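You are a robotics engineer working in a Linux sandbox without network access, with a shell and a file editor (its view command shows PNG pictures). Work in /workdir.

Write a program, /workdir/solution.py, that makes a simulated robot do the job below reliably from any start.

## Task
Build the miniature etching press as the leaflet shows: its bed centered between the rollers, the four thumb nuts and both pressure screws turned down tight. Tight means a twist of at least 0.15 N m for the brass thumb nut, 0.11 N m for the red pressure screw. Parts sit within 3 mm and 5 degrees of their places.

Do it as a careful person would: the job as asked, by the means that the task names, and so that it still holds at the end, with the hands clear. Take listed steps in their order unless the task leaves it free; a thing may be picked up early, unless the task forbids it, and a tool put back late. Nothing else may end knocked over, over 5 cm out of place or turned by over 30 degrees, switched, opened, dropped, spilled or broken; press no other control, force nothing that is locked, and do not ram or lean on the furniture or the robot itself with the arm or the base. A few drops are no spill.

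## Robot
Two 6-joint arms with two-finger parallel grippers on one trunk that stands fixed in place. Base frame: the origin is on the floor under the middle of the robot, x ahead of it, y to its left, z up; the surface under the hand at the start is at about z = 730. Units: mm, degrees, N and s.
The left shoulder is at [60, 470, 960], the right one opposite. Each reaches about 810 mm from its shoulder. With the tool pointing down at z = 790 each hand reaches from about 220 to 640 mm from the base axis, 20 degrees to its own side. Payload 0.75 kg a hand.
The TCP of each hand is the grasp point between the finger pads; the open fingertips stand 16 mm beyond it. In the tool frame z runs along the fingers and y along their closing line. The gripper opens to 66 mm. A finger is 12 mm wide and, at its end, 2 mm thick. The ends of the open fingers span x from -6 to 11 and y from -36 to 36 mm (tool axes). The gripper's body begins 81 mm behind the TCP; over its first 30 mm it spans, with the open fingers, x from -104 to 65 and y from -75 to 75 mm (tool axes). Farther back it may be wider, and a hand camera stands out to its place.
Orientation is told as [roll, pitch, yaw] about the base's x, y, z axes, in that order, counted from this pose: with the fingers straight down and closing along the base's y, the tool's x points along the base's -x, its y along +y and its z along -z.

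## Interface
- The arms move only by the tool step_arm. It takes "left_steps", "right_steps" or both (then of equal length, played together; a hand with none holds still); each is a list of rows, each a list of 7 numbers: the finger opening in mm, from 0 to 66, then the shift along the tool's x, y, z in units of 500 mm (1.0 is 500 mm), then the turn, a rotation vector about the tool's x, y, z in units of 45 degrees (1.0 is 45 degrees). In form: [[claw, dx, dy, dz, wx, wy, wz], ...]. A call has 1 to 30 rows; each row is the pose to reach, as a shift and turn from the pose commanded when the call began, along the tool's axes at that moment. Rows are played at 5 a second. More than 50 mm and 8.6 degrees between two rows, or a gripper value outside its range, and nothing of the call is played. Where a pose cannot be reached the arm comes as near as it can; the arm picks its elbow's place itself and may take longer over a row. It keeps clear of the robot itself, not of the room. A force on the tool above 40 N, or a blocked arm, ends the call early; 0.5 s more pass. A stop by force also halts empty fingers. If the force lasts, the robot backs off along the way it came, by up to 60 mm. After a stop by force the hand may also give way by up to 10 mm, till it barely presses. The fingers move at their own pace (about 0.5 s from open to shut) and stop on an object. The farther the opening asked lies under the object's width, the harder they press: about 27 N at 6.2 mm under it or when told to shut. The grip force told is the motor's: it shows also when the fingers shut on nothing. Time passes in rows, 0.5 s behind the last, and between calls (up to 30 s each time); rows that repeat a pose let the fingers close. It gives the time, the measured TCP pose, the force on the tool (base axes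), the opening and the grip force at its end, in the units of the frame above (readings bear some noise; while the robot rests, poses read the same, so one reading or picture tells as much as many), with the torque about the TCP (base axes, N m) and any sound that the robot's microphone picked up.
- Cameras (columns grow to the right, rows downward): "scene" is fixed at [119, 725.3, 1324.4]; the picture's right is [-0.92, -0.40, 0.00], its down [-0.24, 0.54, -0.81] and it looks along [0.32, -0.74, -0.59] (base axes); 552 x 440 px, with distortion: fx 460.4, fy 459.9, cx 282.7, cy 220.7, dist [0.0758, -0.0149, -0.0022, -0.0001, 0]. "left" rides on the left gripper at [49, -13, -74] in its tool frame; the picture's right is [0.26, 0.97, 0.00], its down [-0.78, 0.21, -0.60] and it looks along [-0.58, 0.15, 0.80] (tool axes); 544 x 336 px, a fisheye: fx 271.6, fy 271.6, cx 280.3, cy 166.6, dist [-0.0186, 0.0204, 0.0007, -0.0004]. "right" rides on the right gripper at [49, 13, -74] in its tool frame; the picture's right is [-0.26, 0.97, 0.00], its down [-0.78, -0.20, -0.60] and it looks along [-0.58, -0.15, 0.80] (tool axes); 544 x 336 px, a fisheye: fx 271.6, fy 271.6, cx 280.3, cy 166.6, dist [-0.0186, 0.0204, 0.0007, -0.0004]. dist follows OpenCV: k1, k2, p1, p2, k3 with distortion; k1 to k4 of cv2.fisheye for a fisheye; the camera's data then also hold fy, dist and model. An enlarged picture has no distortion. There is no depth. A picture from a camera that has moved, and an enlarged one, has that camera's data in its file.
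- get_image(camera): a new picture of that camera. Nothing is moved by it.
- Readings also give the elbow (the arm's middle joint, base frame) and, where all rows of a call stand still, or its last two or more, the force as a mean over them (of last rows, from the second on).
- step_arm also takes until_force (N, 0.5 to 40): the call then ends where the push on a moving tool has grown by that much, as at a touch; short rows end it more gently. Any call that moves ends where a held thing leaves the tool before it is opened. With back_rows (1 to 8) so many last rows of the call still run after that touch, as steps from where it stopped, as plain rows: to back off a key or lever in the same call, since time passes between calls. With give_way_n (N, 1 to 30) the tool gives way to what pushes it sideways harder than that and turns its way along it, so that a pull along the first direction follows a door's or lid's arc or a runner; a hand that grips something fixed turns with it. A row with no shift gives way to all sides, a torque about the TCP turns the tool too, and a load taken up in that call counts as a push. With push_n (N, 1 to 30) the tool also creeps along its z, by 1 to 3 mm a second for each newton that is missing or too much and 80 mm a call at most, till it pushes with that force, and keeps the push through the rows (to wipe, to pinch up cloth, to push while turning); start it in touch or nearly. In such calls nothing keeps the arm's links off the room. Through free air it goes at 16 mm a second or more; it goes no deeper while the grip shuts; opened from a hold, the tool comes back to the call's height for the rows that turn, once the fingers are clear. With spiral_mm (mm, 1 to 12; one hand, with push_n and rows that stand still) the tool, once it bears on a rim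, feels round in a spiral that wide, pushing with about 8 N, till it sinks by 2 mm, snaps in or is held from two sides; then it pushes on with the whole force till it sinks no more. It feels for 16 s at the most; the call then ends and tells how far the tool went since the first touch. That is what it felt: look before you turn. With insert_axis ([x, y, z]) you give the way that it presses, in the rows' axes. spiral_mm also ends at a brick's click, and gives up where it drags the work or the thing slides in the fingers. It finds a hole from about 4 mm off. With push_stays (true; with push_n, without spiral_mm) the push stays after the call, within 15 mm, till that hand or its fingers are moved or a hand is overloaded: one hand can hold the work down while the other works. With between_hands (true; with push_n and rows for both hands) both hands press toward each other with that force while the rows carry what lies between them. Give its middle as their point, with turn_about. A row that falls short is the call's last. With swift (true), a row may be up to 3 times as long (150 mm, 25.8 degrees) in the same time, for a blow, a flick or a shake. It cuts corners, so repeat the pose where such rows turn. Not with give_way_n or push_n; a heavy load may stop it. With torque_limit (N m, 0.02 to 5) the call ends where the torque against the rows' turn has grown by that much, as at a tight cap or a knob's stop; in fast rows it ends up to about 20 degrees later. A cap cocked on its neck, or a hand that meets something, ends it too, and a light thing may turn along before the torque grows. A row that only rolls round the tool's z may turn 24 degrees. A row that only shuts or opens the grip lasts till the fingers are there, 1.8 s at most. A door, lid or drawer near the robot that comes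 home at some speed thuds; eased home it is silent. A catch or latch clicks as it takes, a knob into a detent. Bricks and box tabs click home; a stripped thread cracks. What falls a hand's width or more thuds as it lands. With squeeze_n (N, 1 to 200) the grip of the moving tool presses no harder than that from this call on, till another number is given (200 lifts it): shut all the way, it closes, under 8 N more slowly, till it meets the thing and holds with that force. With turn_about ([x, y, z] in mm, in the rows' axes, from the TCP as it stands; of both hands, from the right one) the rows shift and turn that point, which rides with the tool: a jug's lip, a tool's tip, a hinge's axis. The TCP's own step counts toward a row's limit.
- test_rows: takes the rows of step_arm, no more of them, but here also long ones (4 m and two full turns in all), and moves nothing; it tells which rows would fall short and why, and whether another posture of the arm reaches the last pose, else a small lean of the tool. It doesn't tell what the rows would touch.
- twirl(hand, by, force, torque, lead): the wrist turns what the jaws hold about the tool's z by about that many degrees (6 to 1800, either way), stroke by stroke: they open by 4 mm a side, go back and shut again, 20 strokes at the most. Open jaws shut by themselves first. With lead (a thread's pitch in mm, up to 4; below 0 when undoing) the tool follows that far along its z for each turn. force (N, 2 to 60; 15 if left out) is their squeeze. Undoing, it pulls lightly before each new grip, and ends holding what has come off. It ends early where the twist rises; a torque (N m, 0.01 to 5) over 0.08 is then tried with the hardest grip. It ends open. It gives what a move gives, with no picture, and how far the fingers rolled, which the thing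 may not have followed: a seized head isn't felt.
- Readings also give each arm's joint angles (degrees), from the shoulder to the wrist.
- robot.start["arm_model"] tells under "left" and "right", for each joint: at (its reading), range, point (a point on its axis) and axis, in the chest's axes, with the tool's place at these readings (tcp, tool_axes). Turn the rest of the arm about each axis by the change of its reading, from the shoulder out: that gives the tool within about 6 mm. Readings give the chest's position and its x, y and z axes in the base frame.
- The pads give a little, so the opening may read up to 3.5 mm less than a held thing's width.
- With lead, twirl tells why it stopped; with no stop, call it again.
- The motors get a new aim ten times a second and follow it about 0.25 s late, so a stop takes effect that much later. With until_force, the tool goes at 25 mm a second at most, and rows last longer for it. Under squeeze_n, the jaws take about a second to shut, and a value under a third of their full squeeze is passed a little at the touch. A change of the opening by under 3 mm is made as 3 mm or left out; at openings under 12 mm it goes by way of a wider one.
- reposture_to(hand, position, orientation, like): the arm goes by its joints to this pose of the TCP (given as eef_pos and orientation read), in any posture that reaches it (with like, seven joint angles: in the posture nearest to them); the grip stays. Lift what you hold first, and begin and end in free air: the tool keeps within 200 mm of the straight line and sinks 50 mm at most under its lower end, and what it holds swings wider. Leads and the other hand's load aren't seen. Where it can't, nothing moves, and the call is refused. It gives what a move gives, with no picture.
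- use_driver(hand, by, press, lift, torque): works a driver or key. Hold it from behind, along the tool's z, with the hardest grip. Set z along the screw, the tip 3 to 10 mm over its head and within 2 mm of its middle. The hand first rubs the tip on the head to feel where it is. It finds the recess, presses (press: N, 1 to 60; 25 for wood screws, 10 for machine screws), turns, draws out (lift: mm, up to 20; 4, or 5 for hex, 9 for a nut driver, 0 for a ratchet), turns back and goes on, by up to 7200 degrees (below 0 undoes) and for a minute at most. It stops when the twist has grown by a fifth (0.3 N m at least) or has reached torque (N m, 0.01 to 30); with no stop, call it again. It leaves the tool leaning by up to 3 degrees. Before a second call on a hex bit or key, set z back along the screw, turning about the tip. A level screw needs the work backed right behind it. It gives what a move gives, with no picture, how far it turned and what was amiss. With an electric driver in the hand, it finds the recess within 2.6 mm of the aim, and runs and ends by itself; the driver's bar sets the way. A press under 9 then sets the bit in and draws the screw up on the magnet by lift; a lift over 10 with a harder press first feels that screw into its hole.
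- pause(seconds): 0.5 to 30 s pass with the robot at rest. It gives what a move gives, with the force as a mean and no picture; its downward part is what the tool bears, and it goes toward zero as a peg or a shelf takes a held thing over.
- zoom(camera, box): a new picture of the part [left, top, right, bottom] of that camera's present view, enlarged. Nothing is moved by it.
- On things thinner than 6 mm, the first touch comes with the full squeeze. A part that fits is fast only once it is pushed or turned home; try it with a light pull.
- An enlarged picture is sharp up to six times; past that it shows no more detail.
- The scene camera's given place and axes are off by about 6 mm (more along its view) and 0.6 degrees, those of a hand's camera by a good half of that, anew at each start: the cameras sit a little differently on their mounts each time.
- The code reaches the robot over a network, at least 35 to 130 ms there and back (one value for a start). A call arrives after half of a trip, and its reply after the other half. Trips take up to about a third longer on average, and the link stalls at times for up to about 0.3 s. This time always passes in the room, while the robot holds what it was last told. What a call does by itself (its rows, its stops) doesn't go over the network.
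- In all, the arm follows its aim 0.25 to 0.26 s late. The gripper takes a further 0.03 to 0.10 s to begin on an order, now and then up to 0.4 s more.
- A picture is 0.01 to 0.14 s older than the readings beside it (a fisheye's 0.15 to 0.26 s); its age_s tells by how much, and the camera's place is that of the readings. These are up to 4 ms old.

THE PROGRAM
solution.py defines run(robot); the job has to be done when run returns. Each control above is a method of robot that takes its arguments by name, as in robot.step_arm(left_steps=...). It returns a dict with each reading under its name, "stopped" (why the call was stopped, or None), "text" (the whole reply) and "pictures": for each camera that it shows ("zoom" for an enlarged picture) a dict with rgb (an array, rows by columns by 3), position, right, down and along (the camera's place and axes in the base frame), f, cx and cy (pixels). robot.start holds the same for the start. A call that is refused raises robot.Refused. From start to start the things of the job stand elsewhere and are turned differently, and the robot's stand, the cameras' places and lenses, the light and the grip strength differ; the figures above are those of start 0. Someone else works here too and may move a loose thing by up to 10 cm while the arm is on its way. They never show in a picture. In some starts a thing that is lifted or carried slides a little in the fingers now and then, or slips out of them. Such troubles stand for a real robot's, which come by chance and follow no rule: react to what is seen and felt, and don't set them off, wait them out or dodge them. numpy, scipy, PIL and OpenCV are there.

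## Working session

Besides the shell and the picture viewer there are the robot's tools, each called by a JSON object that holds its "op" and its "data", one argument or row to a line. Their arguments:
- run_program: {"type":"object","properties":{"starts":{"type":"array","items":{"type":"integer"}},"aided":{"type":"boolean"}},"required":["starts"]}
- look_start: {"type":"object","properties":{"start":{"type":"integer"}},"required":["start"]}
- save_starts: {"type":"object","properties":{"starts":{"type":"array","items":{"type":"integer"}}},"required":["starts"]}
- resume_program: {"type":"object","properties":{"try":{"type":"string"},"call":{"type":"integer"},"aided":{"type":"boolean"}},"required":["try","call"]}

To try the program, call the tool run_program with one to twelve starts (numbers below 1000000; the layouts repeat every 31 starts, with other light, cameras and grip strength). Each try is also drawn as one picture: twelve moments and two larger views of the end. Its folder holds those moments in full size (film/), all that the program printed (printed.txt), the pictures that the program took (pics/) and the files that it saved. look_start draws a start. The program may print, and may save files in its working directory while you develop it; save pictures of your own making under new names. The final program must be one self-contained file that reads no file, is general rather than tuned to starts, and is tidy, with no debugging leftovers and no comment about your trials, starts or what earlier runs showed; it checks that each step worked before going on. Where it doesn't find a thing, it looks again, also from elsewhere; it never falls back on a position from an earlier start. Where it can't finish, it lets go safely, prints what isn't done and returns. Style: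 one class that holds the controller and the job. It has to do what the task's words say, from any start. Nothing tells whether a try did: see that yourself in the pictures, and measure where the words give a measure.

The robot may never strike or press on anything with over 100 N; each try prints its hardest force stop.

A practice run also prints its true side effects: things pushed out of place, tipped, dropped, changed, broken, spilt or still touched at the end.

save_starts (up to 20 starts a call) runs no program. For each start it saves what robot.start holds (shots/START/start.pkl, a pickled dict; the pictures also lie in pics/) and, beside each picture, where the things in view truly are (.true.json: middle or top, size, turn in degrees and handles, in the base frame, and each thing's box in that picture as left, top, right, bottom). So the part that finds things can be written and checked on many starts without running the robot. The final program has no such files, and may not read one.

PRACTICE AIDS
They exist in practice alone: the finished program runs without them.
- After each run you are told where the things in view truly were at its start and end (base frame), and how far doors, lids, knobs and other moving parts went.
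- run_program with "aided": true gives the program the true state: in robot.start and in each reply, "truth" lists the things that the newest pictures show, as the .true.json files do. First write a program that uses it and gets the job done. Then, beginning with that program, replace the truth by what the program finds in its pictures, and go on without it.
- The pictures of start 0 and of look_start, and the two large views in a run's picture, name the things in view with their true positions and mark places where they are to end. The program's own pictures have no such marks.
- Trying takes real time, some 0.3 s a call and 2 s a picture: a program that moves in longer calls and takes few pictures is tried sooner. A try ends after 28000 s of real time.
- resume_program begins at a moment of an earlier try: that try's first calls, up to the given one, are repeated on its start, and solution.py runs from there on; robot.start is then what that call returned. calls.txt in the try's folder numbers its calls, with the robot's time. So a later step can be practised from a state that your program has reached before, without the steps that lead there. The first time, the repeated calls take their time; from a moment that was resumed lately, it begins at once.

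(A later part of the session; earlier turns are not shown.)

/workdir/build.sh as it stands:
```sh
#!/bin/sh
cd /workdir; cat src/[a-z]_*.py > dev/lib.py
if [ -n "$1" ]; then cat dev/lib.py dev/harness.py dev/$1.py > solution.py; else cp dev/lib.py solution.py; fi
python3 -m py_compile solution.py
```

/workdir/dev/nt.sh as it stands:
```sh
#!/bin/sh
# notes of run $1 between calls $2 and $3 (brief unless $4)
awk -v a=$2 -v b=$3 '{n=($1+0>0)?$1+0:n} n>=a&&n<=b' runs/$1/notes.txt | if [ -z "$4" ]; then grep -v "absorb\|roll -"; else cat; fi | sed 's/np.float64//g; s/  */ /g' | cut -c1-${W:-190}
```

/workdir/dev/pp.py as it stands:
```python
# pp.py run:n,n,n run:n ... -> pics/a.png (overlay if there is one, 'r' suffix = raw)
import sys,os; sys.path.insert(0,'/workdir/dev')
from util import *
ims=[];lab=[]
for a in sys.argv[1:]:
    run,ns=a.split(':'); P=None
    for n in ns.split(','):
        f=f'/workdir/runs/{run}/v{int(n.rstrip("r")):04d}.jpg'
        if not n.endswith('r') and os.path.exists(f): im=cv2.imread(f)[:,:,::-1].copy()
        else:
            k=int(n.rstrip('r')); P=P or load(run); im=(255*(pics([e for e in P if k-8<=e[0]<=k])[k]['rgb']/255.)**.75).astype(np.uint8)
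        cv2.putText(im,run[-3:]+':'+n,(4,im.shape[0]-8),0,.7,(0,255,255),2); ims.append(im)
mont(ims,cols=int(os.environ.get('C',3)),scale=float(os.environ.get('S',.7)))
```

View /workdir/runs/043_start40/film.png

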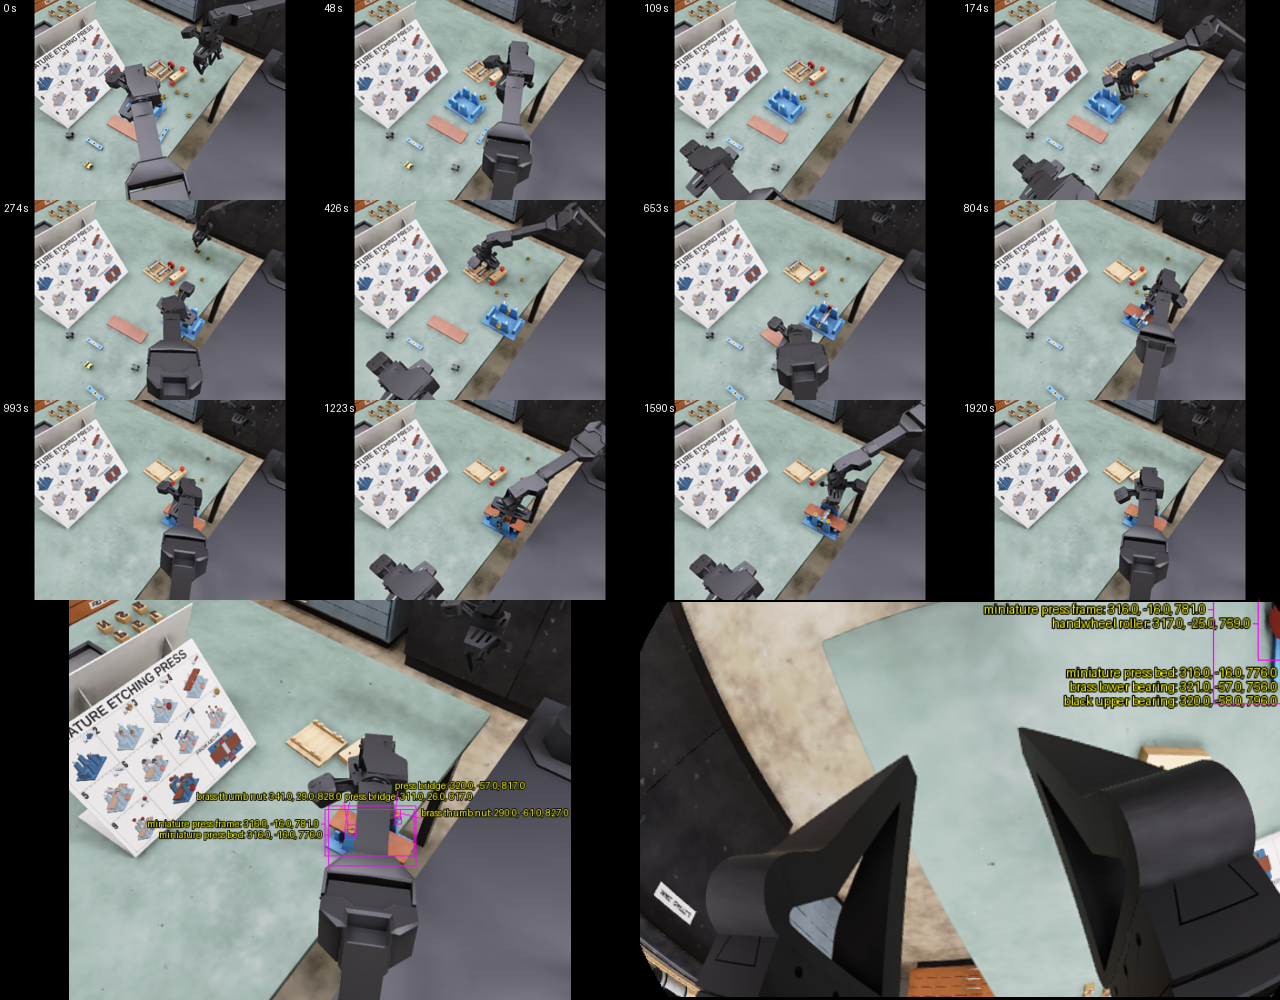

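```bash
cd /workdir && ./build.sh full
```

```text
(no output)
```

{"op": "run_program", "data": {
  "starts": [76,77,80,81,63,67,79,71,72,73],
  "aided": true
}}

```text
start 76: the program ran to its end; ended at 1821 s after 1205 calls; force stops 0; side effects: none; picture: runs/044_start76/film.png
truly, at the start (base frame, mm): handwheel roller middle [415.0, -108.0, 755.0], turned -93.0 degrees; miniature press bed middle [449.0, 260.0, 734.0], turned -97.0 degrees; plain steel roller middle [484.0, -102.0, 755.0], turned -93.0 degrees; brass lower bearing middle [562.0, -19.0, 739.0], turned 61.0 degrees; black upper bearing middle [244.0, 203.0, 741.0], turned -141.0 degrees; press bridge middle [429.0, 444.0, 736.0], turned -27.0 degrees; brass lower bearing middle [720.0, 297.0, 739.0], turned 130.0 degrees; black upper bearing middle [234.0, 18.0, 741.0], turned -31.0 degrees; press bridge middle [295.0, 360.0, 736.0], turned 140.0 degrees; brass thumb nut middle [272.0, -37.0, 737.0], turned -81.0 degrees; brass thumb nut middle [293.0, -107.0, 737.0], turned 19.0 degrees; red pressure screw middle [473.0, -230.0, 758.0], turned -65.0 degrees; brass thumb nut middle [354.0, -193.0, 737.0], turned -59.0 degrees; brass thumb nut middle [222.0, -96.0, 737.0], turned -86.0 degrees; red pressure screw middle [495.0, -277.0, 758.0], turned -65.0 degrees; miniature press frame middle [415.0, 80.0, 782.0], turned -90.0 degrees
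truly, at the end (base frame, mm): handwheel roller middle [292.0, -18.0, 760.0], turned -84.0 degrees; miniature press bed middle [291.0, -10.0, 777.0], turned -84.0 degrees; plain steel roller middle [291.0, -10.0, 794.0], turned -84.0 degrees; black upper bearing middle [287.0, 32.0, 797.0], turned 96.0 degrees; press bridge middle [287.0, 32.0, 818.0], turned -84.0 degrees; brass lower bearing middle [286.0, 32.0, 757.0], turned -84.0 degrees; black upper bearing middle [295.0, -52.0, 797.0], turned -83.0 degrees; press bridge middle [295.0, -52.0, 818.0], turned 96.0 degrees; brass thumb nut middle [325.0, -49.0, 829.0], turned -34.0 degrees; brass thumb nut middle [316.0, 35.0, 829.0], turned 161.0 degrees; red pressure screw middle [287.0, 32.0, 831.0], turned 180.0 degrees; brass thumb nut middle [257.0, 29.0, 829.0], turned -156.0 degrees; red pressure screw middle [295.0, -52.0, 831.0], turned 7.0 degrees; screw block middle [484.0, -253.0, 741.0], turned -65.0 degrees; roller rest middle [450.0, -98.0, 743.0], turned -93.0 degrees

start 77: the program ran to its end; ended at 1783 s after 1197 calls; force stops 0; side effects: none; picture: runs/044_start77/film.png
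truly, at the start (base frame, mm): handwheel roller middle [503.0, -116.0, 755.0], turned -78.0 degrees; miniature press bed middle [416.0, 201.0, 734.0], turned -88.0 degrees; plain steel roller middle [567.0, -92.0, 755.0], turned -78.0 degrees; brass lower bearing middle [688.0, 289.0, 739.0], turned 81.0 degrees; black upper bearing middle [295.0, 69.0, 741.0], turned 52.0 degrees; press bridge middle [446.0, 274.0, 736.0], turned -74.0 degrees; brass lower bearing middle [414.0, 399.0, 739.0], turned -142.0 degrees; black upper bearing middle [277.0, 241.0, 741.0], turned -57.0 degrees; press bridge middle [672.0, 417.0, 736.0], turned -94.0 degrees; brass thumb nut middle [263.0, 4.0, 737.0], turned -114.0 degrees; brass thumb nut middle [420.0, -42.0, 737.0], turned -127.0 degrees; red pressure screw middle [543.0, -246.0, 758.0], turned -104.0 degrees; brass thumb nut middle [415.0, -181.0, 737.0], turned -78.0 degrees; brass thumb nut middle [364.0, -134.0, 737.0], turned -63.0 degrees; red pressure screw middle [530.0, -297.0, 758.0], turned -104.0 degrees; miniature press frame middle [465.0, 80.0, 782.0], turned -90.0 degrees
truly, at the end (base frame, mm): handwheel roller middle [310.0, -22.0, 760.0], turned -84.0 degrees; miniature press bed middle [308.0, -14.0, 777.0], turned -84.0 degrees; plain steel roller middle [309.0, -12.0, 794.0], turned -84.0 degrees; brass lower bearing middle [305.0, 29.0, 757.0], turned -84.0 degrees; black upper bearing middle [305.0, 29.0, 797.0], turned 96.0 degrees; press bridge middle [314.0, -55.0, 818.0], turned -84.0 degrees; black upper bearing middle [314.0, -55.0, 797.0], turned -84.0 degrees; press bridge middle [305.0, 29.0, 818.0], turned -84.0 degrees; brass thumb nut middle [343.0, -51.0, 829.0], turned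 -45.0 degrees; brass thumb nut middle [334.0, 32.0, 829.0], turned -74.0 degrees; red pressure screw middle [305.0, 29.0, 831.0], turned 144.0 degrees; brass thumb nut middle [275.0, 26.0, 829.0], turned -155.0 degrees; screw block middle [537.0, -271.0, 741.0], turned -104.0 degrees
88 once more: there is no room for the fingers
674 once more: no bed can be found
909 STOP step_arm stopped in row 8 (right hand): the held thing left the tool; the commanded pose is now the measured one
909 once more: stopped in row 8 (right hand): the held thing left the tool; the commanded pose is now the measured one

start 80: the program ran to its end; ended at 1568 s after 1035 calls; force stops 0; side effects: none; picture: runs/044_start80/film.png
truly, at the start (base frame, mm): handwheel roller middle [449.0, -106.0, 755.0], turned -63.0 degrees; miniature press bed middle [414.0, 252.0, 734.0], turned -101.0 degrees; plain steel roller middle [505.0, -66.0, 755.0], turned -63.0 degrees; brass lower bearing middle [335.0, 377.0, 739.0], turned -129.0 degrees; black upper bearing middle [275.0, 174.0, 741.0], turned -155.0 degrees; press bridge middle [620.0, 395.0, 736.0], turned -75.0 degrees; brass lower bearing middle [551.0, 291.0, 739.0], turned -5.0 degrees; black upper bearing middle [416.0, 485.0, 741.0], turned 173.0 degrees; press bridge middle [439.0, 373.0, 736.0], turned -135.0 degrees; brass thumb nut middle [306.0, -47.0, 737.0], turned -120.0 degrees; brass thumb nut middle [215.0, -85.0, 737.0], turned -94.0 degrees; red pressure screw middle [452.0, -254.0, 758.0], turned -76.0 degrees; brass thumb nut middle [345.0, -137.0, 737.0], turned -108.0 degrees; brass thumb nut middle [351.0, -201.0, 737.0], turned -59.0 degrees; red pressure screw middle [464.0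, -305.0, 758.0], turned -76.0 degrees; miniature press frame middle [415.0, 80.0, 782.0], turned -90.0 degrees
truly, at the end (base frame, mm): handwheel roller middle [291.0, -18.0, 760.0], turned -84.0 degrees; miniature press bed middle [289.0, -9.0, 777.0], turned -85.0 degrees; plain steel roller middle [289.0, -9.0, 794.0], turned -84.0 degrees; brass lower bearing middle [285.0, 33.0, 757.0], turned -84.0 degrees; black upper bearing middle [293.0, -52.0, 797.0], turned -85.0 degrees; press bridge middle [285.0, 32.0, 818.0], turned -85.0 degrees; black upper bearing middle [286.0, 32.0, 797.0], turned 96.0 degrees; press bridge middle [294.0, -52.0, 818.0], turned -85.0 degrees; brass thumb nut middle [323.0, -48.0, 829.0], turned -70.0 degrees; brass thumb nut middle [264.0, -54.0, 829.0], turned 134.0 degrees; red pressure screw middle [285.0, 32.0, 831.0], turned 171.0 degrees; brass thumb nut middle [315.0, 35.0, 829.0], turned 58.0 degrees; brass thumb nut middle [256.0, 29.0, 829.0], turned -157.0 degrees; red pressure screw middle [294.0, -52.0, 831.0], turned 7.0 degrees; screw block middle [459.0, -279.0, 741.0], turned -75.0 degrees
178 once more: there is no room for the fingers

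start 81: the program ran to its end; ended at 1810 s after 1176 calls; force stops 0; side effects: none; picture: runs/044_start81/film.png
truly, at the start (base frame, mm): handwheel roller middle [571.0, -124.0, 755.0], turned -97.0 degrees; miniature press bed middle [510.0, 218.0, 734.0], turned -71.0 degrees; plain steel roller middle [639.0, -122.0, 755.0], turned -97.0 degrees; brass lower bearing middle [550.0, 417.0, 739.0], turned -67.0 degrees; black upper bearing middle [663.0, 381.0, 741.0], turned -59.0 degrees; press bridge middle [446.0, 366.0, 736.0], turned 93.0 degrees; brass lower bearing middle [607.0, 326.0, 739.0], turned -1.0 degrees; black upper bearing middle [690.0, 285.0, 741.0], turned 43.0 degrees; press bridge middle [354.0, 158.0, 736.0], turned 137.0 degrees; brass thumb nut middle [351.0, 88.0, 737.0], turned -77.0 degrees; brass thumb nut middle [436.0, -18.0, 737.0], turned 46.0 degrees; red pressure screw middle [460.0, -170.0, 739.0], turned -35.0 degrees; brass thumb nut middle [372.0, -127.0, 737.0], turned -70.0 degrees; brass thumb nut middle [351.0, -220.0, 737.0], turned -68.0 degrees; red pressure screw middle [466.0, -267.0, 758.0], turned -84.0 degrees; screw block middle [464.0, -241.0, 741.0], turned -85.0 degrees
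truly, at the end (base frame, mm): handwheel roller middle [309.0, -25.0, 759.0], turned -87.0 degrees; miniature press bed middle [308.0, -17.0, 776.0], turned 93.0 degrees; plain steel roller middle [308.0, -17.0, 792.0], turned -87.0 degrees; brass lower bearing middle [307.0, 26.0, 756.0], turned -87.0 degrees; black upper bearing middle [310.0, -58.0, 796.0], turned -87.0 degrees; press bridge middle [310.0, -58.0, 817.0], turned 93.0 degrees; brass lower bearing middle [311.0, -58.0, 756.0], turned 93.0 degrees; black upper bearing middle [306.0, 25.0, 796.0], turned -87.0 degrees; press bridge middle [306.0, 25.0, 817.0], turned -87.0 degrees; brass thumb nut middle [340.0, -57.0, 828.0], turned -62.0 degrees; brass thumb nut middle [336.0, 27.0, 828.0], turned -119.0 degrees; red pressure screw middle [306.0, 25.0, 830.0], turned -120.0 degrees; brass thumb nut middle [276.0, 24.0, 827.0], turned -173.0 degrees; brass thumb nut middle [280.0, -60.0, 827.0], turned -60.0 degrees; red pressure screw middle [309.0, -58.0, 830.0], turned -15.0 degrees; screw block middle [466.0, -240.0, 741.0], turned -81.0 degrees
703 STOP step_arm stopped in row 1 (right hand): the held thing left the tool; the commanded pose is now the measured one
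746 once more: there is no room for the fingers

start 63: the program ran to its end; ended at 1836 s after 1148 calls; force stops 0; side effects: none; picture: runs/044_start63/film.png
truly, at the start (base frame, mm): handwheel roller middle [582.0, -178.0, 755.0], turned -82.0 degrees; miniature press bed middle [537.0, 205.0, 734.0], turned -84.0 degrees; plain steel roller middle [648.0, -158.0, 755.0], turned -82.0 degrees; brass lower bearing middle [529.0, 379.0, 739.0], turned -123.0 degrees; black upper bearing middle [406.0, 282.0, 741.0], turned -50.0 degrees; press bridge middle [560.0, 136.0, 736.0], turned -88.0 degrees; brass lower bearing middle [387.0, 208.0, 739.0], turned 127.0 degrees; black upper bearing middle [739.0, 252.0, 741.0], turned 33.0 degrees; press bridge middle [659.0, 422.0, 736.0], turned -19.0 degrees; brass thumb nut middle [429.0, -98.0, 737.0], turned -74.0 degrees; brass thumb nut middle [388.0, -21.0, 737.0], turned -91.0 degrees; red pressure screw middle [490.0, -243.0, 758.0], turned -95.0 degrees; brass thumb nut middle [371.0, -202.0, 737.0], turned -99.0 degrees; brass thumb nut middle [503.0, -137.0, 737.0], turned -103.0 degrees; red pressure screw middle [485.0, -294.0, 758.0], turned -95.0 degrees; miniature press frame middle [515.0, 30.0, 782.0], turned -90.0 degrees
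truly, at the end (base frame, mm): handwheel roller middle [308.0, -32.0, 758.0], turned -86.0 degrees; miniature press bed middle [307.0, -23.0, 776.0], turned -86.0 degrees; plain steel roller middle [306.0, -24.0, 792.0], turned -86.0 degrees; brass lower bearing middle [304.0, 19.0, 756.0], turned -86.0 degrees; black upper bearing middle [310.0, -65.0, 796.0], turned 94.0 degrees; press bridge middle [310.0, -65.0, 817.0], turned -86.0 degrees; black upper bearing middle [304.0, 19.0, 796.0], turned -86.0 degrees; press bridge middle [303.0, 19.0, 817.0], turned 94.0 degrees; brass thumb nut middle [333.0, 21.0, 828.0], turned 81.0 degrees; brass thumb nut middle [339.0, -62.0, 828.0], turned -43.0 degrees; red pressure screw middle [303.0, 19.0, 830.0], turned 147.0 degrees; brass thumb nut middle [279.0, -67.0, 827.0], turned -94.0 degrees; brass thumb nut middle [273.0, 17.0, 827.0], turned 173.0 degrees; red pressure screw middle [310.0, -65.0, 830.0], turned -19.0 degrees; screw block middle [488.0, -269.0, 741.0], turned -95.0 degrees
190 once more: the lower bearing is not where it was
218 once more: the part has slipped
219 STOP step_arm stopped in row 1 (left hand): the held thing left the tool; the commanded pose is now the measured one
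219 once more: stopped in row 1 (left hand): the held thing left the tool; the commanded pose is now the measured one
555 STOP step_arm stopped in row 5 (left hand): the held thing left the tool; the commanded pose is now the measured one
555 once more: stopped in row 5 (left hand): the held thing left the tool; the commanded pose is now the measured one

start 67: the program ran to its end; ended at 1597 s after 1058 calls; force stops 0; side effects: none; picture: runs/044_start67/film.png
truly, at the start (base frame, mm): handwheel roller middle [513.0, -126.0, 755.0], turned -85.0 degrees; miniature press bed middle [485.0, 263.0, 734.0], turned -87.0 degrees; plain steel roller middle [580.0, -111.0, 755.0], turned -85.0 degrees; brass lower bearing middle [320.0, 248.0, 739.0], turned -75.0 degrees; black upper bearing middle [315.0, 191.0, 741.0], turned 168.0 degrees; press bridge middle [462.0, 406.0, 736.0], turned -91.0 degrees; brass lower bearing middle [716.0, 293.0, 739.0], turned -24.0 degrees; black upper bearing middle [268.0, 264.0, 741.0], turned 30.0 degrees; press bridge middle [572.0, 346.0, 736.0], turned 120.0 degrees; brass thumb nut middle [363.0, -53.0, 737.0], turned -129.0 degrees; brass thumb nut middle [283.0, -79.0, 737.0], turned -77.0 degrees; red pressure screw middle [435.0, -236.0, 758.0], turned -99.0 degrees; brass thumb nut middle [324.0, -166.0, 737.0], turned -5.0 degrees; brass thumb nut middle [366.0, -112.0, 737.0], turned -97.0 degrees; red pressure screw middle [427.0, -287.0, 758.0], turned -99.0 degrees; screw block middle [431.0, -262.0, 741.0], turned -99.0 degrees
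truly, at the end (base frame, mm): handwheel roller middle [310.0, -23.0, 760.0], turned -83.0 degrees; miniature press bed middle [308.0, -12.0, 777.0], turned -83.0 degrees; plain steel roller middle [309.0, -11.0, 794.0], turned -83.0 degrees; black upper bearing middle [314.0, -54.0, 797.0], turned 97.0 degrees; press bridge middle [304.0, 29.0, 818.0], turned -83.0 degrees; brass lower bearing middle [304.0, 30.0, 757.0], turned 97.0 degrees; black upper bearing middle [304.0, 29.0, 797.0], turned 97.0 degrees; press bridge middle [314.0, -54.0, 818.0], turned 97.0 degrees; brass thumb nut middle [333.0, 33.0, 829.0], turned 124.0 degrees; brass thumb nut middle [343.0, -50.0, 829.0], turned -24.0 degrees; red pressure screw middle [304.0, 29.0, 831.0], turned 154.0 degrees; brass thumb nut middle [284.0, -57.0, 829.0], turned 5.0 degrees; brass thumb nut middle [274.0, 26.0, 829.0], turned 153.0 degrees; red pressure screw middle [314.0, -54.0, 831.0], turned -32.0 degrees; screw block middle [431.0, -262.0, 741.0], turned -98.0 degrees
181 once more: the thumb nut is not where it was
482 once more: the upper bearing isn't down in its place
707 once more: there is no room for the fingers

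start 79: the program ran to its end; ended at 816 s after 638 calls; force stops 0; side effects: ep shoe0 is still touched; picture: runs/044_start79/film.png
truly, at the start (base frame, mm): handwheel roller middle [513.0, -171.0, 755.0], turned -90.0 degrees; miniature press bed middle [535.0, 159.0, 734.0], turned -91.0 degrees; plain steel roller middle [581.0, -161.0, 755.0], turned -90.0 degrees; brass lower bearing middle [658.0, 261.0, 739.0], turned 102.0 degrees; black upper bearing middle [594.0, 2.0, 741.0], turned 168.0 degrees; press bridge middle [528.0, 291.0, 736.0], turned 85.0 degrees; brass lower bearing middle [391.0, 267.0, 739.0], turned 175.0 degrees; black upper bearing middle [332.0, 78.0, 741.0], turned 12.0 degrees; press bridge middle [346.0, 354.0, 736.0], turned -85.0 degrees; brass thumb nut middle [289.0, -74.0, 737.0], turned -62.0 degrees; brass thumb nut middle [361.0, -157.0, 737.0], turned -106.0 degrees; red pressure screw middle [451.0, -321.0, 758.0], turned -103.0 degrees; brass thumb nut middle [270.0, -185.0, 737.0], turned 24.0 degrees; brass thumb nut middle [365.0, -249.0, 737.0], turned -122.0 degrees; red pressure screw middle [440.0, -372.0, 758.0], turned -103.0 degrees; miniature press frame middle [465.0, 30.0, 782.0], turned -90.0 degrees
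truly, at the end (base frame, mm): handwheel roller middle [308.0, -23.0, 760.0], turned -84.0 degrees; miniature press bed middle [307.0, -13.0, 777.0], turned -84.0 degrees; plain steel roller middle [306.0, -12.0, 794.0], turned -84.0 degrees; black upper bearing middle [445.0, 339.0, 798.0], turned -21.0 degrees; press bridge middle [528.0, 291.0, 736.0], turned 85.0 degrees; black upper bearing middle [311.0, -55.0, 797.0], turned -84.0 degrees; press bridge middle [346.0, 354.0, 736.0], turned -85.0 degrees; brass thumb nut middle [505.0, -479.0, 737.0], turned -121.0 degrees; brass thumb nut middle [361.0, -157.0, 737.0], turned -106.0 degrees; red pressure screw middle [451.0, -321.0, 758.0], turned -103.0 degrees; brass thumb nut middle [270.0, -185.0, 737.0], turned 24.0 degrees; brass thumb nut middle [365.0, -249.0, 737.0], turned -122.0 degrees; red pressure screw middle [440.0, -372.0, 758.0], turned -103.0 degrees; screw block middle [446.0, -347.0, 741.0], turned -103.0 degrees; miniature press frame middle [307.0, -13.0, 782.0], turned -84.0 degrees; roller rest middle [546.0, -159.0, 743.0], turned -90.0 degrees
147 once more: a pose was out of reach
516 once more: the part has slipped
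523 once more: the part has slipped
536 once more: the part has slipped
542 once more: the part has slipped
548 once more: the part has slipped
561 once more: the part has slipped
567 once more: the part has slipped
573 once more: the part has slipped
586 once more: the part has slipped
592 once more: the part has slipped
598 once more: the part has slipped
611 once more: the part has slipped
Stopped: the part has slipped. Not done: put in the upper bearing; put in the bridge; put in the bridge; check the bed; turn down a thumb nut; turn down a thumb nut; turn down a thumb nut; turn down a thumb nut; turn down a pressure screw; turn down a pressure screw.
616 once more: the part has slipped
622 once more: the part has slipped
635 once more: the part has slipped
The left hand is not clear: the part has slipped.

start 71: the program ran to its end; ended at 1764 s after 1173 calls; force stops 0; side effects: none; picture: runs/044_start71/film.png
truly, at the start (base frame, mm): handwheel roller middle [575.0, -199.0, 755.0], turned -95.0 degrees; miniature press bed middle [503.0, 173.0, 734.0], turned -84.0 degrees; plain steel roller middle [644.0, -195.0, 755.0], turned -95.0 degrees; brass lower bearing middle [482.0, -65.0, 739.0], turned -39.0 degrees; black upper bearing middle [355.0, 284.0, 741.0], turned 112.0 degrees; press bridge middle [354.0, 102.0, 736.0], turned -171.0 degrees; brass lower bearing middle [510.0, 390.0, 739.0], turned -86.0 degrees; black upper bearing middle [675.0, 348.0, 741.0], turned 135.0 degrees; press bridge middle [564.0, 312.0, 736.0], turned -85.0 degrees; brass thumb nut middle [320.0, -57.0, 737.0], turned -110.0 degrees; brass thumb nut middle [444.0, -134.0, 737.0], turned -75.0 degrees; red pressure screw middle [508.0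, -169.0, 739.0], turned 11.0 degrees; brass thumb nut middle [397.0, -149.0, 737.0], turned -108.0 degrees; brass thumb nut middle [386.0, -283.0, 737.0], turned -63.0 degrees; red pressure screw middle [497.0, -254.0, 758.0], turned -101.0 degrees; miniature press frame middle [515.0, 30.0, 782.0], turned -90.0 degrees
truly, at the end (base frame, mm): handwheel roller middle [317.0, -23.0, 759.0], turned -85.0 degrees; miniature press bed middle [315.0, -13.0, 776.0], turned -85.0 degrees; plain steel roller middle [315.0, -14.0, 793.0], turned -85.0 degrees; brass lower bearing middle [320.0, -54.0, 756.0], turned -85.0 degrees; black upper bearing middle [319.0, -55.0, 796.0], turned -85.0 degrees; press bridge middle [311.0, 29.0, 817.0], turned -85.0 degrees; brass lower bearing middle [312.0, 29.0, 756.0], turned -85.0 degrees; black upper bearing middle [312.0, 29.0, 796.0], turned 95.0 degrees; press bridge middle [318.0, -54.0, 817.0], turned -84.0 degrees; brass thumb nut middle [349.0, -52.0, 828.0], turned -61.0 degrees; brass thumb nut middle [341.0, 32.0, 828.0], turned 92.0 degrees; red pressure screw middle [311.0, 29.0, 830.0], turned 4.0 degrees; brass thumb nut middle [281.0, 26.0, 827.0], turned 160.0 degrees; brass thumb nut middle [289.0, -57.0, 827.0], turned -42.0 degrees; red pressure screw middle [318.0, -54.0, 830.0], turned -32.0 degrees; screw block middle [502.0, -229.0, 741.0], turned -101.0 degrees
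417 once more: no bed can be taken
1003 once more: the pressure screw is out of reach

start 72: the program ran to its end; ended at 1569 s after 1039 calls; force stops 0; side effects: none; picture: runs/044_start72/film.png
truly, at the start (base frame, mm): handwheel roller middle [500.0, -240.0, 755.0], turned -99.0 degrees; miniature press bed middle [507.0, 84.0, 734.0], turned -81.0 degrees; plain steel roller middle [569.0, -241.0, 755.0], turned -99.0 degrees; brass lower bearing middle [309.0, -88.0, 739.0], turned -121.0 degrees; black upper bearing middle [661.0, 258.0, 741.0], turned 45.0 degrees; press bridge middle [328.0, 42.0, 736.0], turned -149.0 degrees; brass lower bearing middle [397.0, 311.0, 739.0], turned 174.0 degrees; black upper bearing middle [350.0, 117.0, 741.0], turned 113.0 degrees; press bridge middle [572.0, 222.0, 736.0], turned -87.0 degrees; brass thumb nut middle [417.0, -241.0, 737.0], turned -23.0 degrees; brass thumb nut middle [303.0, -169.0, 737.0], turned -81.0 degrees; red pressure screw middle [428.0, -370.0, 758.0], turned -71.0 degrees; brass thumb nut middle [299.0, -272.0, 737.0], turned -106.0 degrees; brass thumb nut middle [349.0, -250.0, 737.0], turned -114.0 degrees; red pressure screw middle [445.0, -419.0, 758.0], turned -71.0 degrees; miniature press frame middle [465.0, -70.0, 782.0], turned -90.0 degrees
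truly, at the end (base frame, mm): handwheel roller middle [284.0, -34.0, 759.0], turned -92.0 degrees; miniature press bed middle [284.0, -25.0, 776.0], turned 89.0 degrees; plain steel roller middle [283.0, -25.0, 793.0], turned -91.0 degrees; brass lower bearing middle [283.0, -67.0, 756.0], turned -91.0 degrees; black upper bearing middle [284.0, 17.0, 796.0], turned 89.0 degrees; press bridge middle [284.0, 16.0, 817.0], turned -92.0 degrees; brass lower bearing middle [285.0, 17.0, 756.0], turned -91.0 degrees; black upper bearing middle [282.0, -67.0, 796.0], turned 89.0 degrees; press bridge middle [282.0, -67.0, 817.0], turned -92.0 degrees; brass thumb nut middle [254.0, 18.0, 827.0], turned -111.0 degrees; brass thumb nut middle [314.0, 16.0, 828.0], turned 86.0 degrees; red pressure screw middle [284.0, 16.0, 830.0], turned -168.0 degrees; brass thumb nut middle [252.0, -66.0, 827.0], turned -114.0 degrees; red pressure screw middle [281.0, -67.0, 830.0], turned 7.0 degrees; screw block middle [438.0, -394.0, 741.0], turned -72.0 degrees; roller rest middle [534.0, -234.0, 743.0], turned -99.0 degrees

start 73: the program ran to its end; ended at 1767 s after 1189 calls; force stops 0; side effects: none; picture: runs/044_start73/film.png
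truly, at the start (base frame, mm): handwheel roller middle [486.0, -211.0, 755.0], turned -65.0 degrees; miniature press bed middle [441.0, 117.0, 734.0], turned -77.0 degrees; plain steel roller middle [543.0, -173.0, 755.0], turned -65.0 degrees; brass lower bearing middle [519.0, 220.0, 739.0], turned -112.0 degrees; black upper bearing middle [349.0, -10.0, 741.0], turned 155.0 degrees; press bridge middle [520.0, 429.0, 736.0], turned 176.0 degrees; brass lower bearing middle [603.0, 187.0, 739.0], turned 153.0 degrees; black upper bearing middle [381.0, -66.0, 741.0], turned -31.0 degrees; press bridge middle [334.0, 307.0, 736.0], turned 28.0 degrees; brass thumb nut middle [401.0, -158.0, 737.0], turned -71.0 degrees; brass thumb nut middle [331.0, -118.0, 737.0], turned -99.0 degrees; red pressure screw middle [502.0, -352.0, 758.0], turned -118.0 degrees; brass thumb nut middle [314.0, -201.0, 737.0], turned -64.0 degrees; brass thumb nut middle [417.0, -314.0, 737.0], turned -74.0 degrees; red pressure screw middle [477.0, -398.0, 758.0], turned -118.0 degrees; roller rest middle [511.0, -186.0, 743.0], turned -65.0 degrees
truly, at the end (base frame, mm): handwheel roller middle [310.0, -34.0, 759.0], turned -89.0 degrees; miniature press bed middle [311.0, -24.0, 776.0], turned -90.0 degrees; plain steel roller middle [309.0, -24.0, 792.0], turned -90.0 degrees; brass lower bearing middle [311.0, -66.0, 756.0], turned -90.0 degrees; black upper bearing middle [310.0, -65.0, 796.0], turned 90.0 degrees; press bridge middle [309.0, 18.0, 817.0], turned -90.0 degrees; brass lower bearing middle [310.0, 18.0, 756.0], turned -90.0 degrees; black upper bearing middle [310.0, 18.0, 796.0], turned -90.0 degrees; press bridge middle [310.0, -66.0, 817.0], turned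 90.0 degrees; brass thumb nut middle [279.0, 18.0, 827.0], turned -172.0 degrees; brass thumb nut middle [339.0, 18.0, 828.0], turned 16.0 degrees; red pressure screw middle [309.0, 18.0, 830.0], turned 126.0 degrees; brass thumb nut middle [280.0, -66.0, 827.0], turned -60.0 degrees; brass thumb nut middle [340.0, -65.0, 828.0], turned 4.0 degrees; red pressure screw middle [310.0, -66.0, 830.0], turned -51.0 degrees; screw block middle [490.0, -375.0, 741.0], turned -118.0 degrees
372 STOP step_arm stopped in row 7 (left hand): the held thing left the tool; the commanded pose is now the measured one
372 once more: stopped in row 7 (left hand): the held thing left the tool; the commanded pose is now the measured one
499 STOP step_arm stopped in row 8 (right hand): the held thing left the tool; the commanded pose is now the measured one
499 once more: stopped in row 8 (right hand): the held thing left the tool; the commanded pose is now the measured one
563 once more: the upper bearing isn't down in its place
```

```bash
cd /workdir; W=170 dev/nt.sh 044_start79 495 545 | grep -v "hop err"; python3 dev/pp.py 044_start79:516,523,536
```

```text
495 see frame s0.86 n410 t0.87 b0.00 [ 1.69 0.96 0.16 0.3 -0.21 -0.03]
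496 see_seated True s0.86 plain roller [-0.07 0.84 63.94] tilt 0.3
499 see frame s0.90 n361 t0.78 b0.00 [-0.82 -0.27 -0.56 0.01 0.11 0.03]
500 see_seated True s0.93 plain roller [-0.5 1.19 65.37] tilt 1.1
500 seated 1 plain roller [-0.5 1.19 1.17] 1.2 TRUE [-0.9 1.1 64. ]
500 ==== MARK recheck plain roller t 634.7
500 -- take left upper bearing [590.55 4.52 741. ] cost 12.1 tilt 40 t 634.7
505 see upper bearing s0.84 n471 t0.64 b0.18 [-1.67 -4.41 2.36 -0.62 1.03 0.49]
508 see upper bearing s0.84 n602 t0.50 b0.20 [ 0.04 -0.65 0.76 0.12 0.74 0.1 ]
510 see upper bearing s0.81 n602 t0.53 b0.23 [-0.13 0.18 0.44 0.89 0.98 -0.06]
512 sink 16.4 short -1.0 moved [ -0.33 -0.07 -17.44] F [-6.8, 8.9, 4.7]
514 rise 40 [ 2.66 -0.12 43.1 ]
515 held upper bea s0.36 n546 change [1.98 1.99 0.43 0.73 0.2 0.89] pos [ 7.81 -1.98 17.07] w 26.9
516 held upper bea s0.35 n544 change [ 1.97 1.83 -0.05 0.59 0.25 1.01] pos [ 7.63 -1.97 17.55] w 26.9
516 !!!! FAILED RuntimeError('the part has slipped') t 657.2 ['lay', 'fetch', 'relay', 'take', 'take', 'check_hold']
517 rise 107 [ -0.55 -1.16 102.71]
518 -- aside upper bearing
522 held upper bea s0.38 n544 change [1.92 2. 0.8 0.57 0.7 1.5 ] pos [ 8.04 -1.92 16.79] w 26.9
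523 held upper bea s0.38 n544 change [1.92 2.02 0.85 0.57 0.65 1.48] pos [ 8.06 -1.92 16.74] w 26.9
523 !!!! FAILED RuntimeError('the part has slipped') t 668.1 ['lay', 'fetch', 'put_aside', 'put_aside', 'check_hold']
524 rise 91 [ 0.17 -1.07 91.59]
530 see frame s0.88 n450 t0.81 b0.00 [-0.04 0.93 -1.88 0.41 -0.13 8.2 ]
530 -- aside upper bearing
535 held upper bea s0.38 n545 change [1.91 1.97 0.82 0.51 0.61 1.6 ] pos [ 8.08 -1.91 16.78] w 26.9
536 held upper bea s0.39 n544 change [1.91 1.95 0.76 0.48 0.65 1.63] pos [ 8.06 -1.91 16.85] w 26.9
536 !!!! FAILED RuntimeError('the part has slipped') t 685.8 ['lay', 'fetch', 'put_aside', 'put_aside', 'check_hold']
537 rise 92 [ 0.25 -0.51 91.96]
538 -- aside upper bearing
541 held upper bea s0.38 n544 change [1.92 1.92 0.59 0.49 0.69 1.59] pos [ 7.97 -1.92 17. ] w 26.9
542 held upper bea s0.38 n545 change [1.91 1.97 0.85 0.53 0.62 1.6 ] pos [ 8.1 -1.91 16.77] w 26.9
542 !!!! FAILED RuntimeError('the part has slipped') t 693.2 ['lay', 'fetch', 'put_aside', 'put_aside', 'check_hold']
543 rise 91 [ 0.05 -0.27 91.07]
544 -- aside upper bearing
```

```bash
cd /workdir && python3 dev/pp.py 044_start79:510,515,536
```

```text
(no output)
```

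View /workdir/pics/a.png

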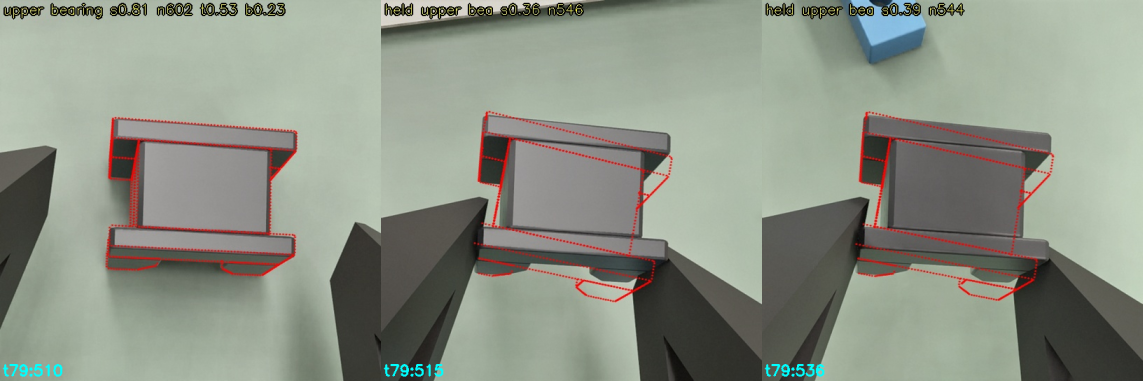

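```bash
cd /workdir && for r in "77 655 690" "71 345 425"; do set -- $r; echo "== $1"; W=160 dev/nt.sh 044_start$1 $2 $3 | grep -v "hop err\|rise \| sink \|see frame\|let go"; done
```

```text
== 77
657 inserted [ 0.23 0.05 0.37 -0.12 0.07 0.03]
663 see_seated True s0.79 bridge [-0.23 42.26 86.92] tilt 0.3
663 seated 1 bridge [-0.23 0.26 -0.28] 0.3 TRUE [ 0.4 42.2 88. ]
663 ==== MARK lay bridge t 854.1
670 see_seated True s0.87 bed [-1.8 -0.67 47.52] tilt 0.2
674 see_seated True s0.86 bed [-1.38 0.55 50.32] tilt 0.2
674 seated -2 bed [-1.38 0.55 3.12] 0.2 TRUE [-2. 0.2 47. ]
674 !!!! FAILED RuntimeError('no bed can be found') t 864.5 ['recheck', 'lay', 'fetch']
680 see_seated True s0.87 bed [-1.69 -0.56 47.28] tilt 0.1
680 seated 1 bed [-1.69 -0.56 0.08] 0.2 TRUE [-2. 0.2 47. ]
680 ==== MARK recheck bed t 870.5
680 -- take right thumb nut [421.21 -51.05 737. ] cost 1.0 tilt 0 t 870.5
683 see thumb nut s0.79 n211 t1.00 b0.00 [-1.06 8.27 1.12 0.28 -0.62 -1.01]
686 see thumb nut s0.70 n425 t0.98 b0.00 [-0.31 0.57 0.03 -0.47 -0.05 -1.11]
688 see thumb nut s0.69 n427 t1.00 b0.00 [ 0.24 0.12 -0.15 -0.38 -0.02 -1.67]
== 71
345 see bed s0.78 n203 t0.75 b0.13 [-0.24 0.07 -0.5 -1.27 0.68 0.1 ]
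350 held bed s0.95 n192 change [-4.26 0.28 -0.53 -0.35 -0.69 -0.42] pos [-54.37 -0.28 25.97] w 57.2
350 -- aside bed
354 held bed s0.97 n192 change [ 0.01 0.02 0.02 -0.03 -0.02 0.01] pos [-54.36 -0.3 25.95] w 57.2
363 see bed s0.99 n200 t1.00 b0.00 [ 1.41 0.04 0.45 -0.31 -0.64 0.29]
363 put at [420. 180. 734.]
363 -- take left bed [418.19 182.23 734. ] cost 0.6 tilt 10 t 461.5
367 see bed s0.98 n143 t1.00 b0.00 [ 0.78 -0.04 -0.97 -0.33 -0.86 -0.06]
370 see bed s0.88 n203 t0.87 b0.09 [ 0.35 0.03 0.02 0.1 -0.22 0.06]
372 see bed s0.88 n203 t0.86 b0.10 [ 0.52 -0.15 -0.05 0.24 -0.22 -0.07]
376 held bed s0.98 n193 change [-2.91 -0.24 -0.3 -0.07 -0.32 0.12] pos [-52.42 0.24 25.02] w 57.2
376 -- aside bed
380 held bed s0.96 n193 change [ 0. -0.07 -0.18 -0.17 -0.09 0.03] pos [-52.39 0.31 25.19] w 57.2
388 see bed s0.99 n199 t1.00 b0.00 [ 0.93 0.58 1.8 0.42 -0.46 -0.3 ]
388 put at [440. 320. 734.]
388 -- take left bed [438.76 322.95 734. ] cost 0.6 tilt 10 t 494.5
392 see bed s0.93 n143 t0.88 b0.04 [ 1.49 0.45 -0.14 0.26 -0.36 0.04]
395 see bed s0.89 n203 t0.86 b0.06 [-0.3 -1.61 -0.08 0.72 0.02 -0.05]
397 see bed s0.89 n203 t0.86 b0.08 [ 0.01 0.14 -0.3 0.66 0. 0.02]
399 see bed s0.89 n203 t0.86 b0.08 [-0.14 -0.41 -0.15 0.52 -0. 0.01]
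404 held bed s0.97 n191 change [-2.81 -0.91 -0.73 0.29 -0.13 0.81] pos [-52.99 0.91 24.77] w 57.2
404 -- aside bed
408 held bed s0.98 n192 change [-0. -0.11 -0.03 0.57 -0.11 -0.06] pos [-52.99 1.02 24.8 ] w 57.2
417 see bed s0.99 n200 t1.00 b0.00 [ 1.48 -0.25 -0.18 -0.28 -0.49 0.25]
417 put at [520. 420. 734.]
417 !!!! FAILED RuntimeError('no bed can be taken') t 533.3 ['lay', 'fetch']
420 -- take left bed [517.94 421.77 734. ] cost 0.6 tilt 10 t 538.8
423 see bed s0.98 n143 t1.00 b0.00 [ 0.03 0.35 0.31 -0.44 -0.45 0.03]
```

```bash
cd /workdir && W=200 dev/nt.sh 044_start71 363 376 all;  W=200 dev/nt.sh 044_start71 420 445 | grep -v "hop err"; python3 dev/pp.py 044_start71:367,372,376
```

```text
363 see bed s0.99 n200 t1.00 b0.00 [ 1.41 0.04 0.45 -0.31 -0.64 0.29]
363 absorb left bed score 0.99 chi 0.2 inn [ 0.12 -0.16 0.45 -0.31 -0.64 0.02] [-1.32 -0.33 -0.14 4.63 -1.63 1.34] 
363 put at [420. 180. 734.]
363 -- take left bed [418.19 182.23 734. ] cost 0.6 tilt 10 t 461.5
367 see bed s0.98 n143 t1.00 b0.00 [ 0.78 -0.04 -0.97 -0.33 -0.86 -0.06]
367 absorb left bed score 0.98 chi 0.4 inn [ 1.14 -1.09 -0.97 -0.33 -0.86 0.06] [-1.32 -0.35 -0.26 4.55 -1.72 1.34] 
369 hop err [-0.07 2.93 -0.76] [ 0.03 -0.11 -0.31] droop [-0.25 0.32 0.92 -0.27 0.05 0.34]
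370 see bed s0.88 n203 t0.87 b0.09 [ 0.35 0.03 0.02 0.1 -0.22 0.06]
370 absorb left bed score 0.88 chi 0.0 inn [ 0.09 -0.04 0.02 0.1 -0.22 0.02] [-1.32 -0.34 -0.27 4.53 -1.72 1.33] 
371 hop err [-0.23 -0.13 -0.02] [-0.2 0.28 0.1 ] droop [-0.25 0.39 0.76 -0.1 0.34 0.13]
372 see bed s0.88 n203 t0.86 b0.10 [ 0.52 -0.15 -0.05 0.24 -0.22 -0.07]
372 absorb left bed score 0.88 chi 0.0 inn [ 0.04 0.03 -0.05 0.24 -0.22 0.03] [-1.32 -0.34 -0.27 4.49 -1.71 1.32] 
373 sink 8.4 short 0.0 moved [ 0.77 -0.07 -8.4 ] F [-3.6, 5.9, 2.8]
375 rise 40 [-0.6 -0.67 38.63]
376 held bed s0.98 n193 change [-2.91 -0.24 -0.3 -0.07 -0.32 0.12] pos [-52.42 0.24 25.02] w 57.2
376 -- aside bed
420 -- take left bed [517.94 421.77 734. ] cost 0.6 tilt 10 t 538.8
423 see bed s0.98 n143 t1.00 b0.00 [ 0.03 0.35 0.31 -0.44 -0.45 0.03]
426 see bed s0.97 n203 t1.00 b0.00 [-0.87 0.05 -0.44 0.08 -0.05 -0.07]
428 see bed s0.98 n203 t1.00 b0.00 [-0.09 0.16 -0.01 0.09 -0.04 -0.02]
429 sink 9.0 short 0.3 moved [ 0.23 0.21 -8.68] F [-6.0, 2.5, 3.9]
431 rise 40 [-0.2 -0.58 38.67]
432 held bed s0.98 n191 change [-1.25 -0.45 0.18 0.41 0.03 0.19] pos [-51.11 0.45 24.98] w 57.2
432 -- insert left bed [ 0. 0. 47.2] t 554.4
436 held bed s0.95 n191 change [ 0.15 0.19 0.02 -0.64 0.06 -0. ] pos [-50.97 0.27 24.93] w 57.2
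437 see frame s0.76 n133 t0.77 b0.00 [ 3.67 -1.58 -1.85 0.38 -1.19 -0.12]
440 held bed s0.86 n191 change [-0.1 0.05 0.11 0.04 -0.11 0.03] pos [-51.08 0.21 24.84] w 57.2
441 see frame s0.84 n244 t0.75 b0.00 [ 3.33 0.19 -0.57 -0.34 -0.4 -0.14]
444 sink 6.6 short -0.0 moved [ 0.3 0.03 -6.61] F [1.9, -1.7, 2.4]
444 sink 0.2 short 0.2 moved [0. 0. 0.] F [1.9, -1.7, 2.4]
444 inserted [-0.11 0.05 0.19 0.12 -0.16 0.37]
```

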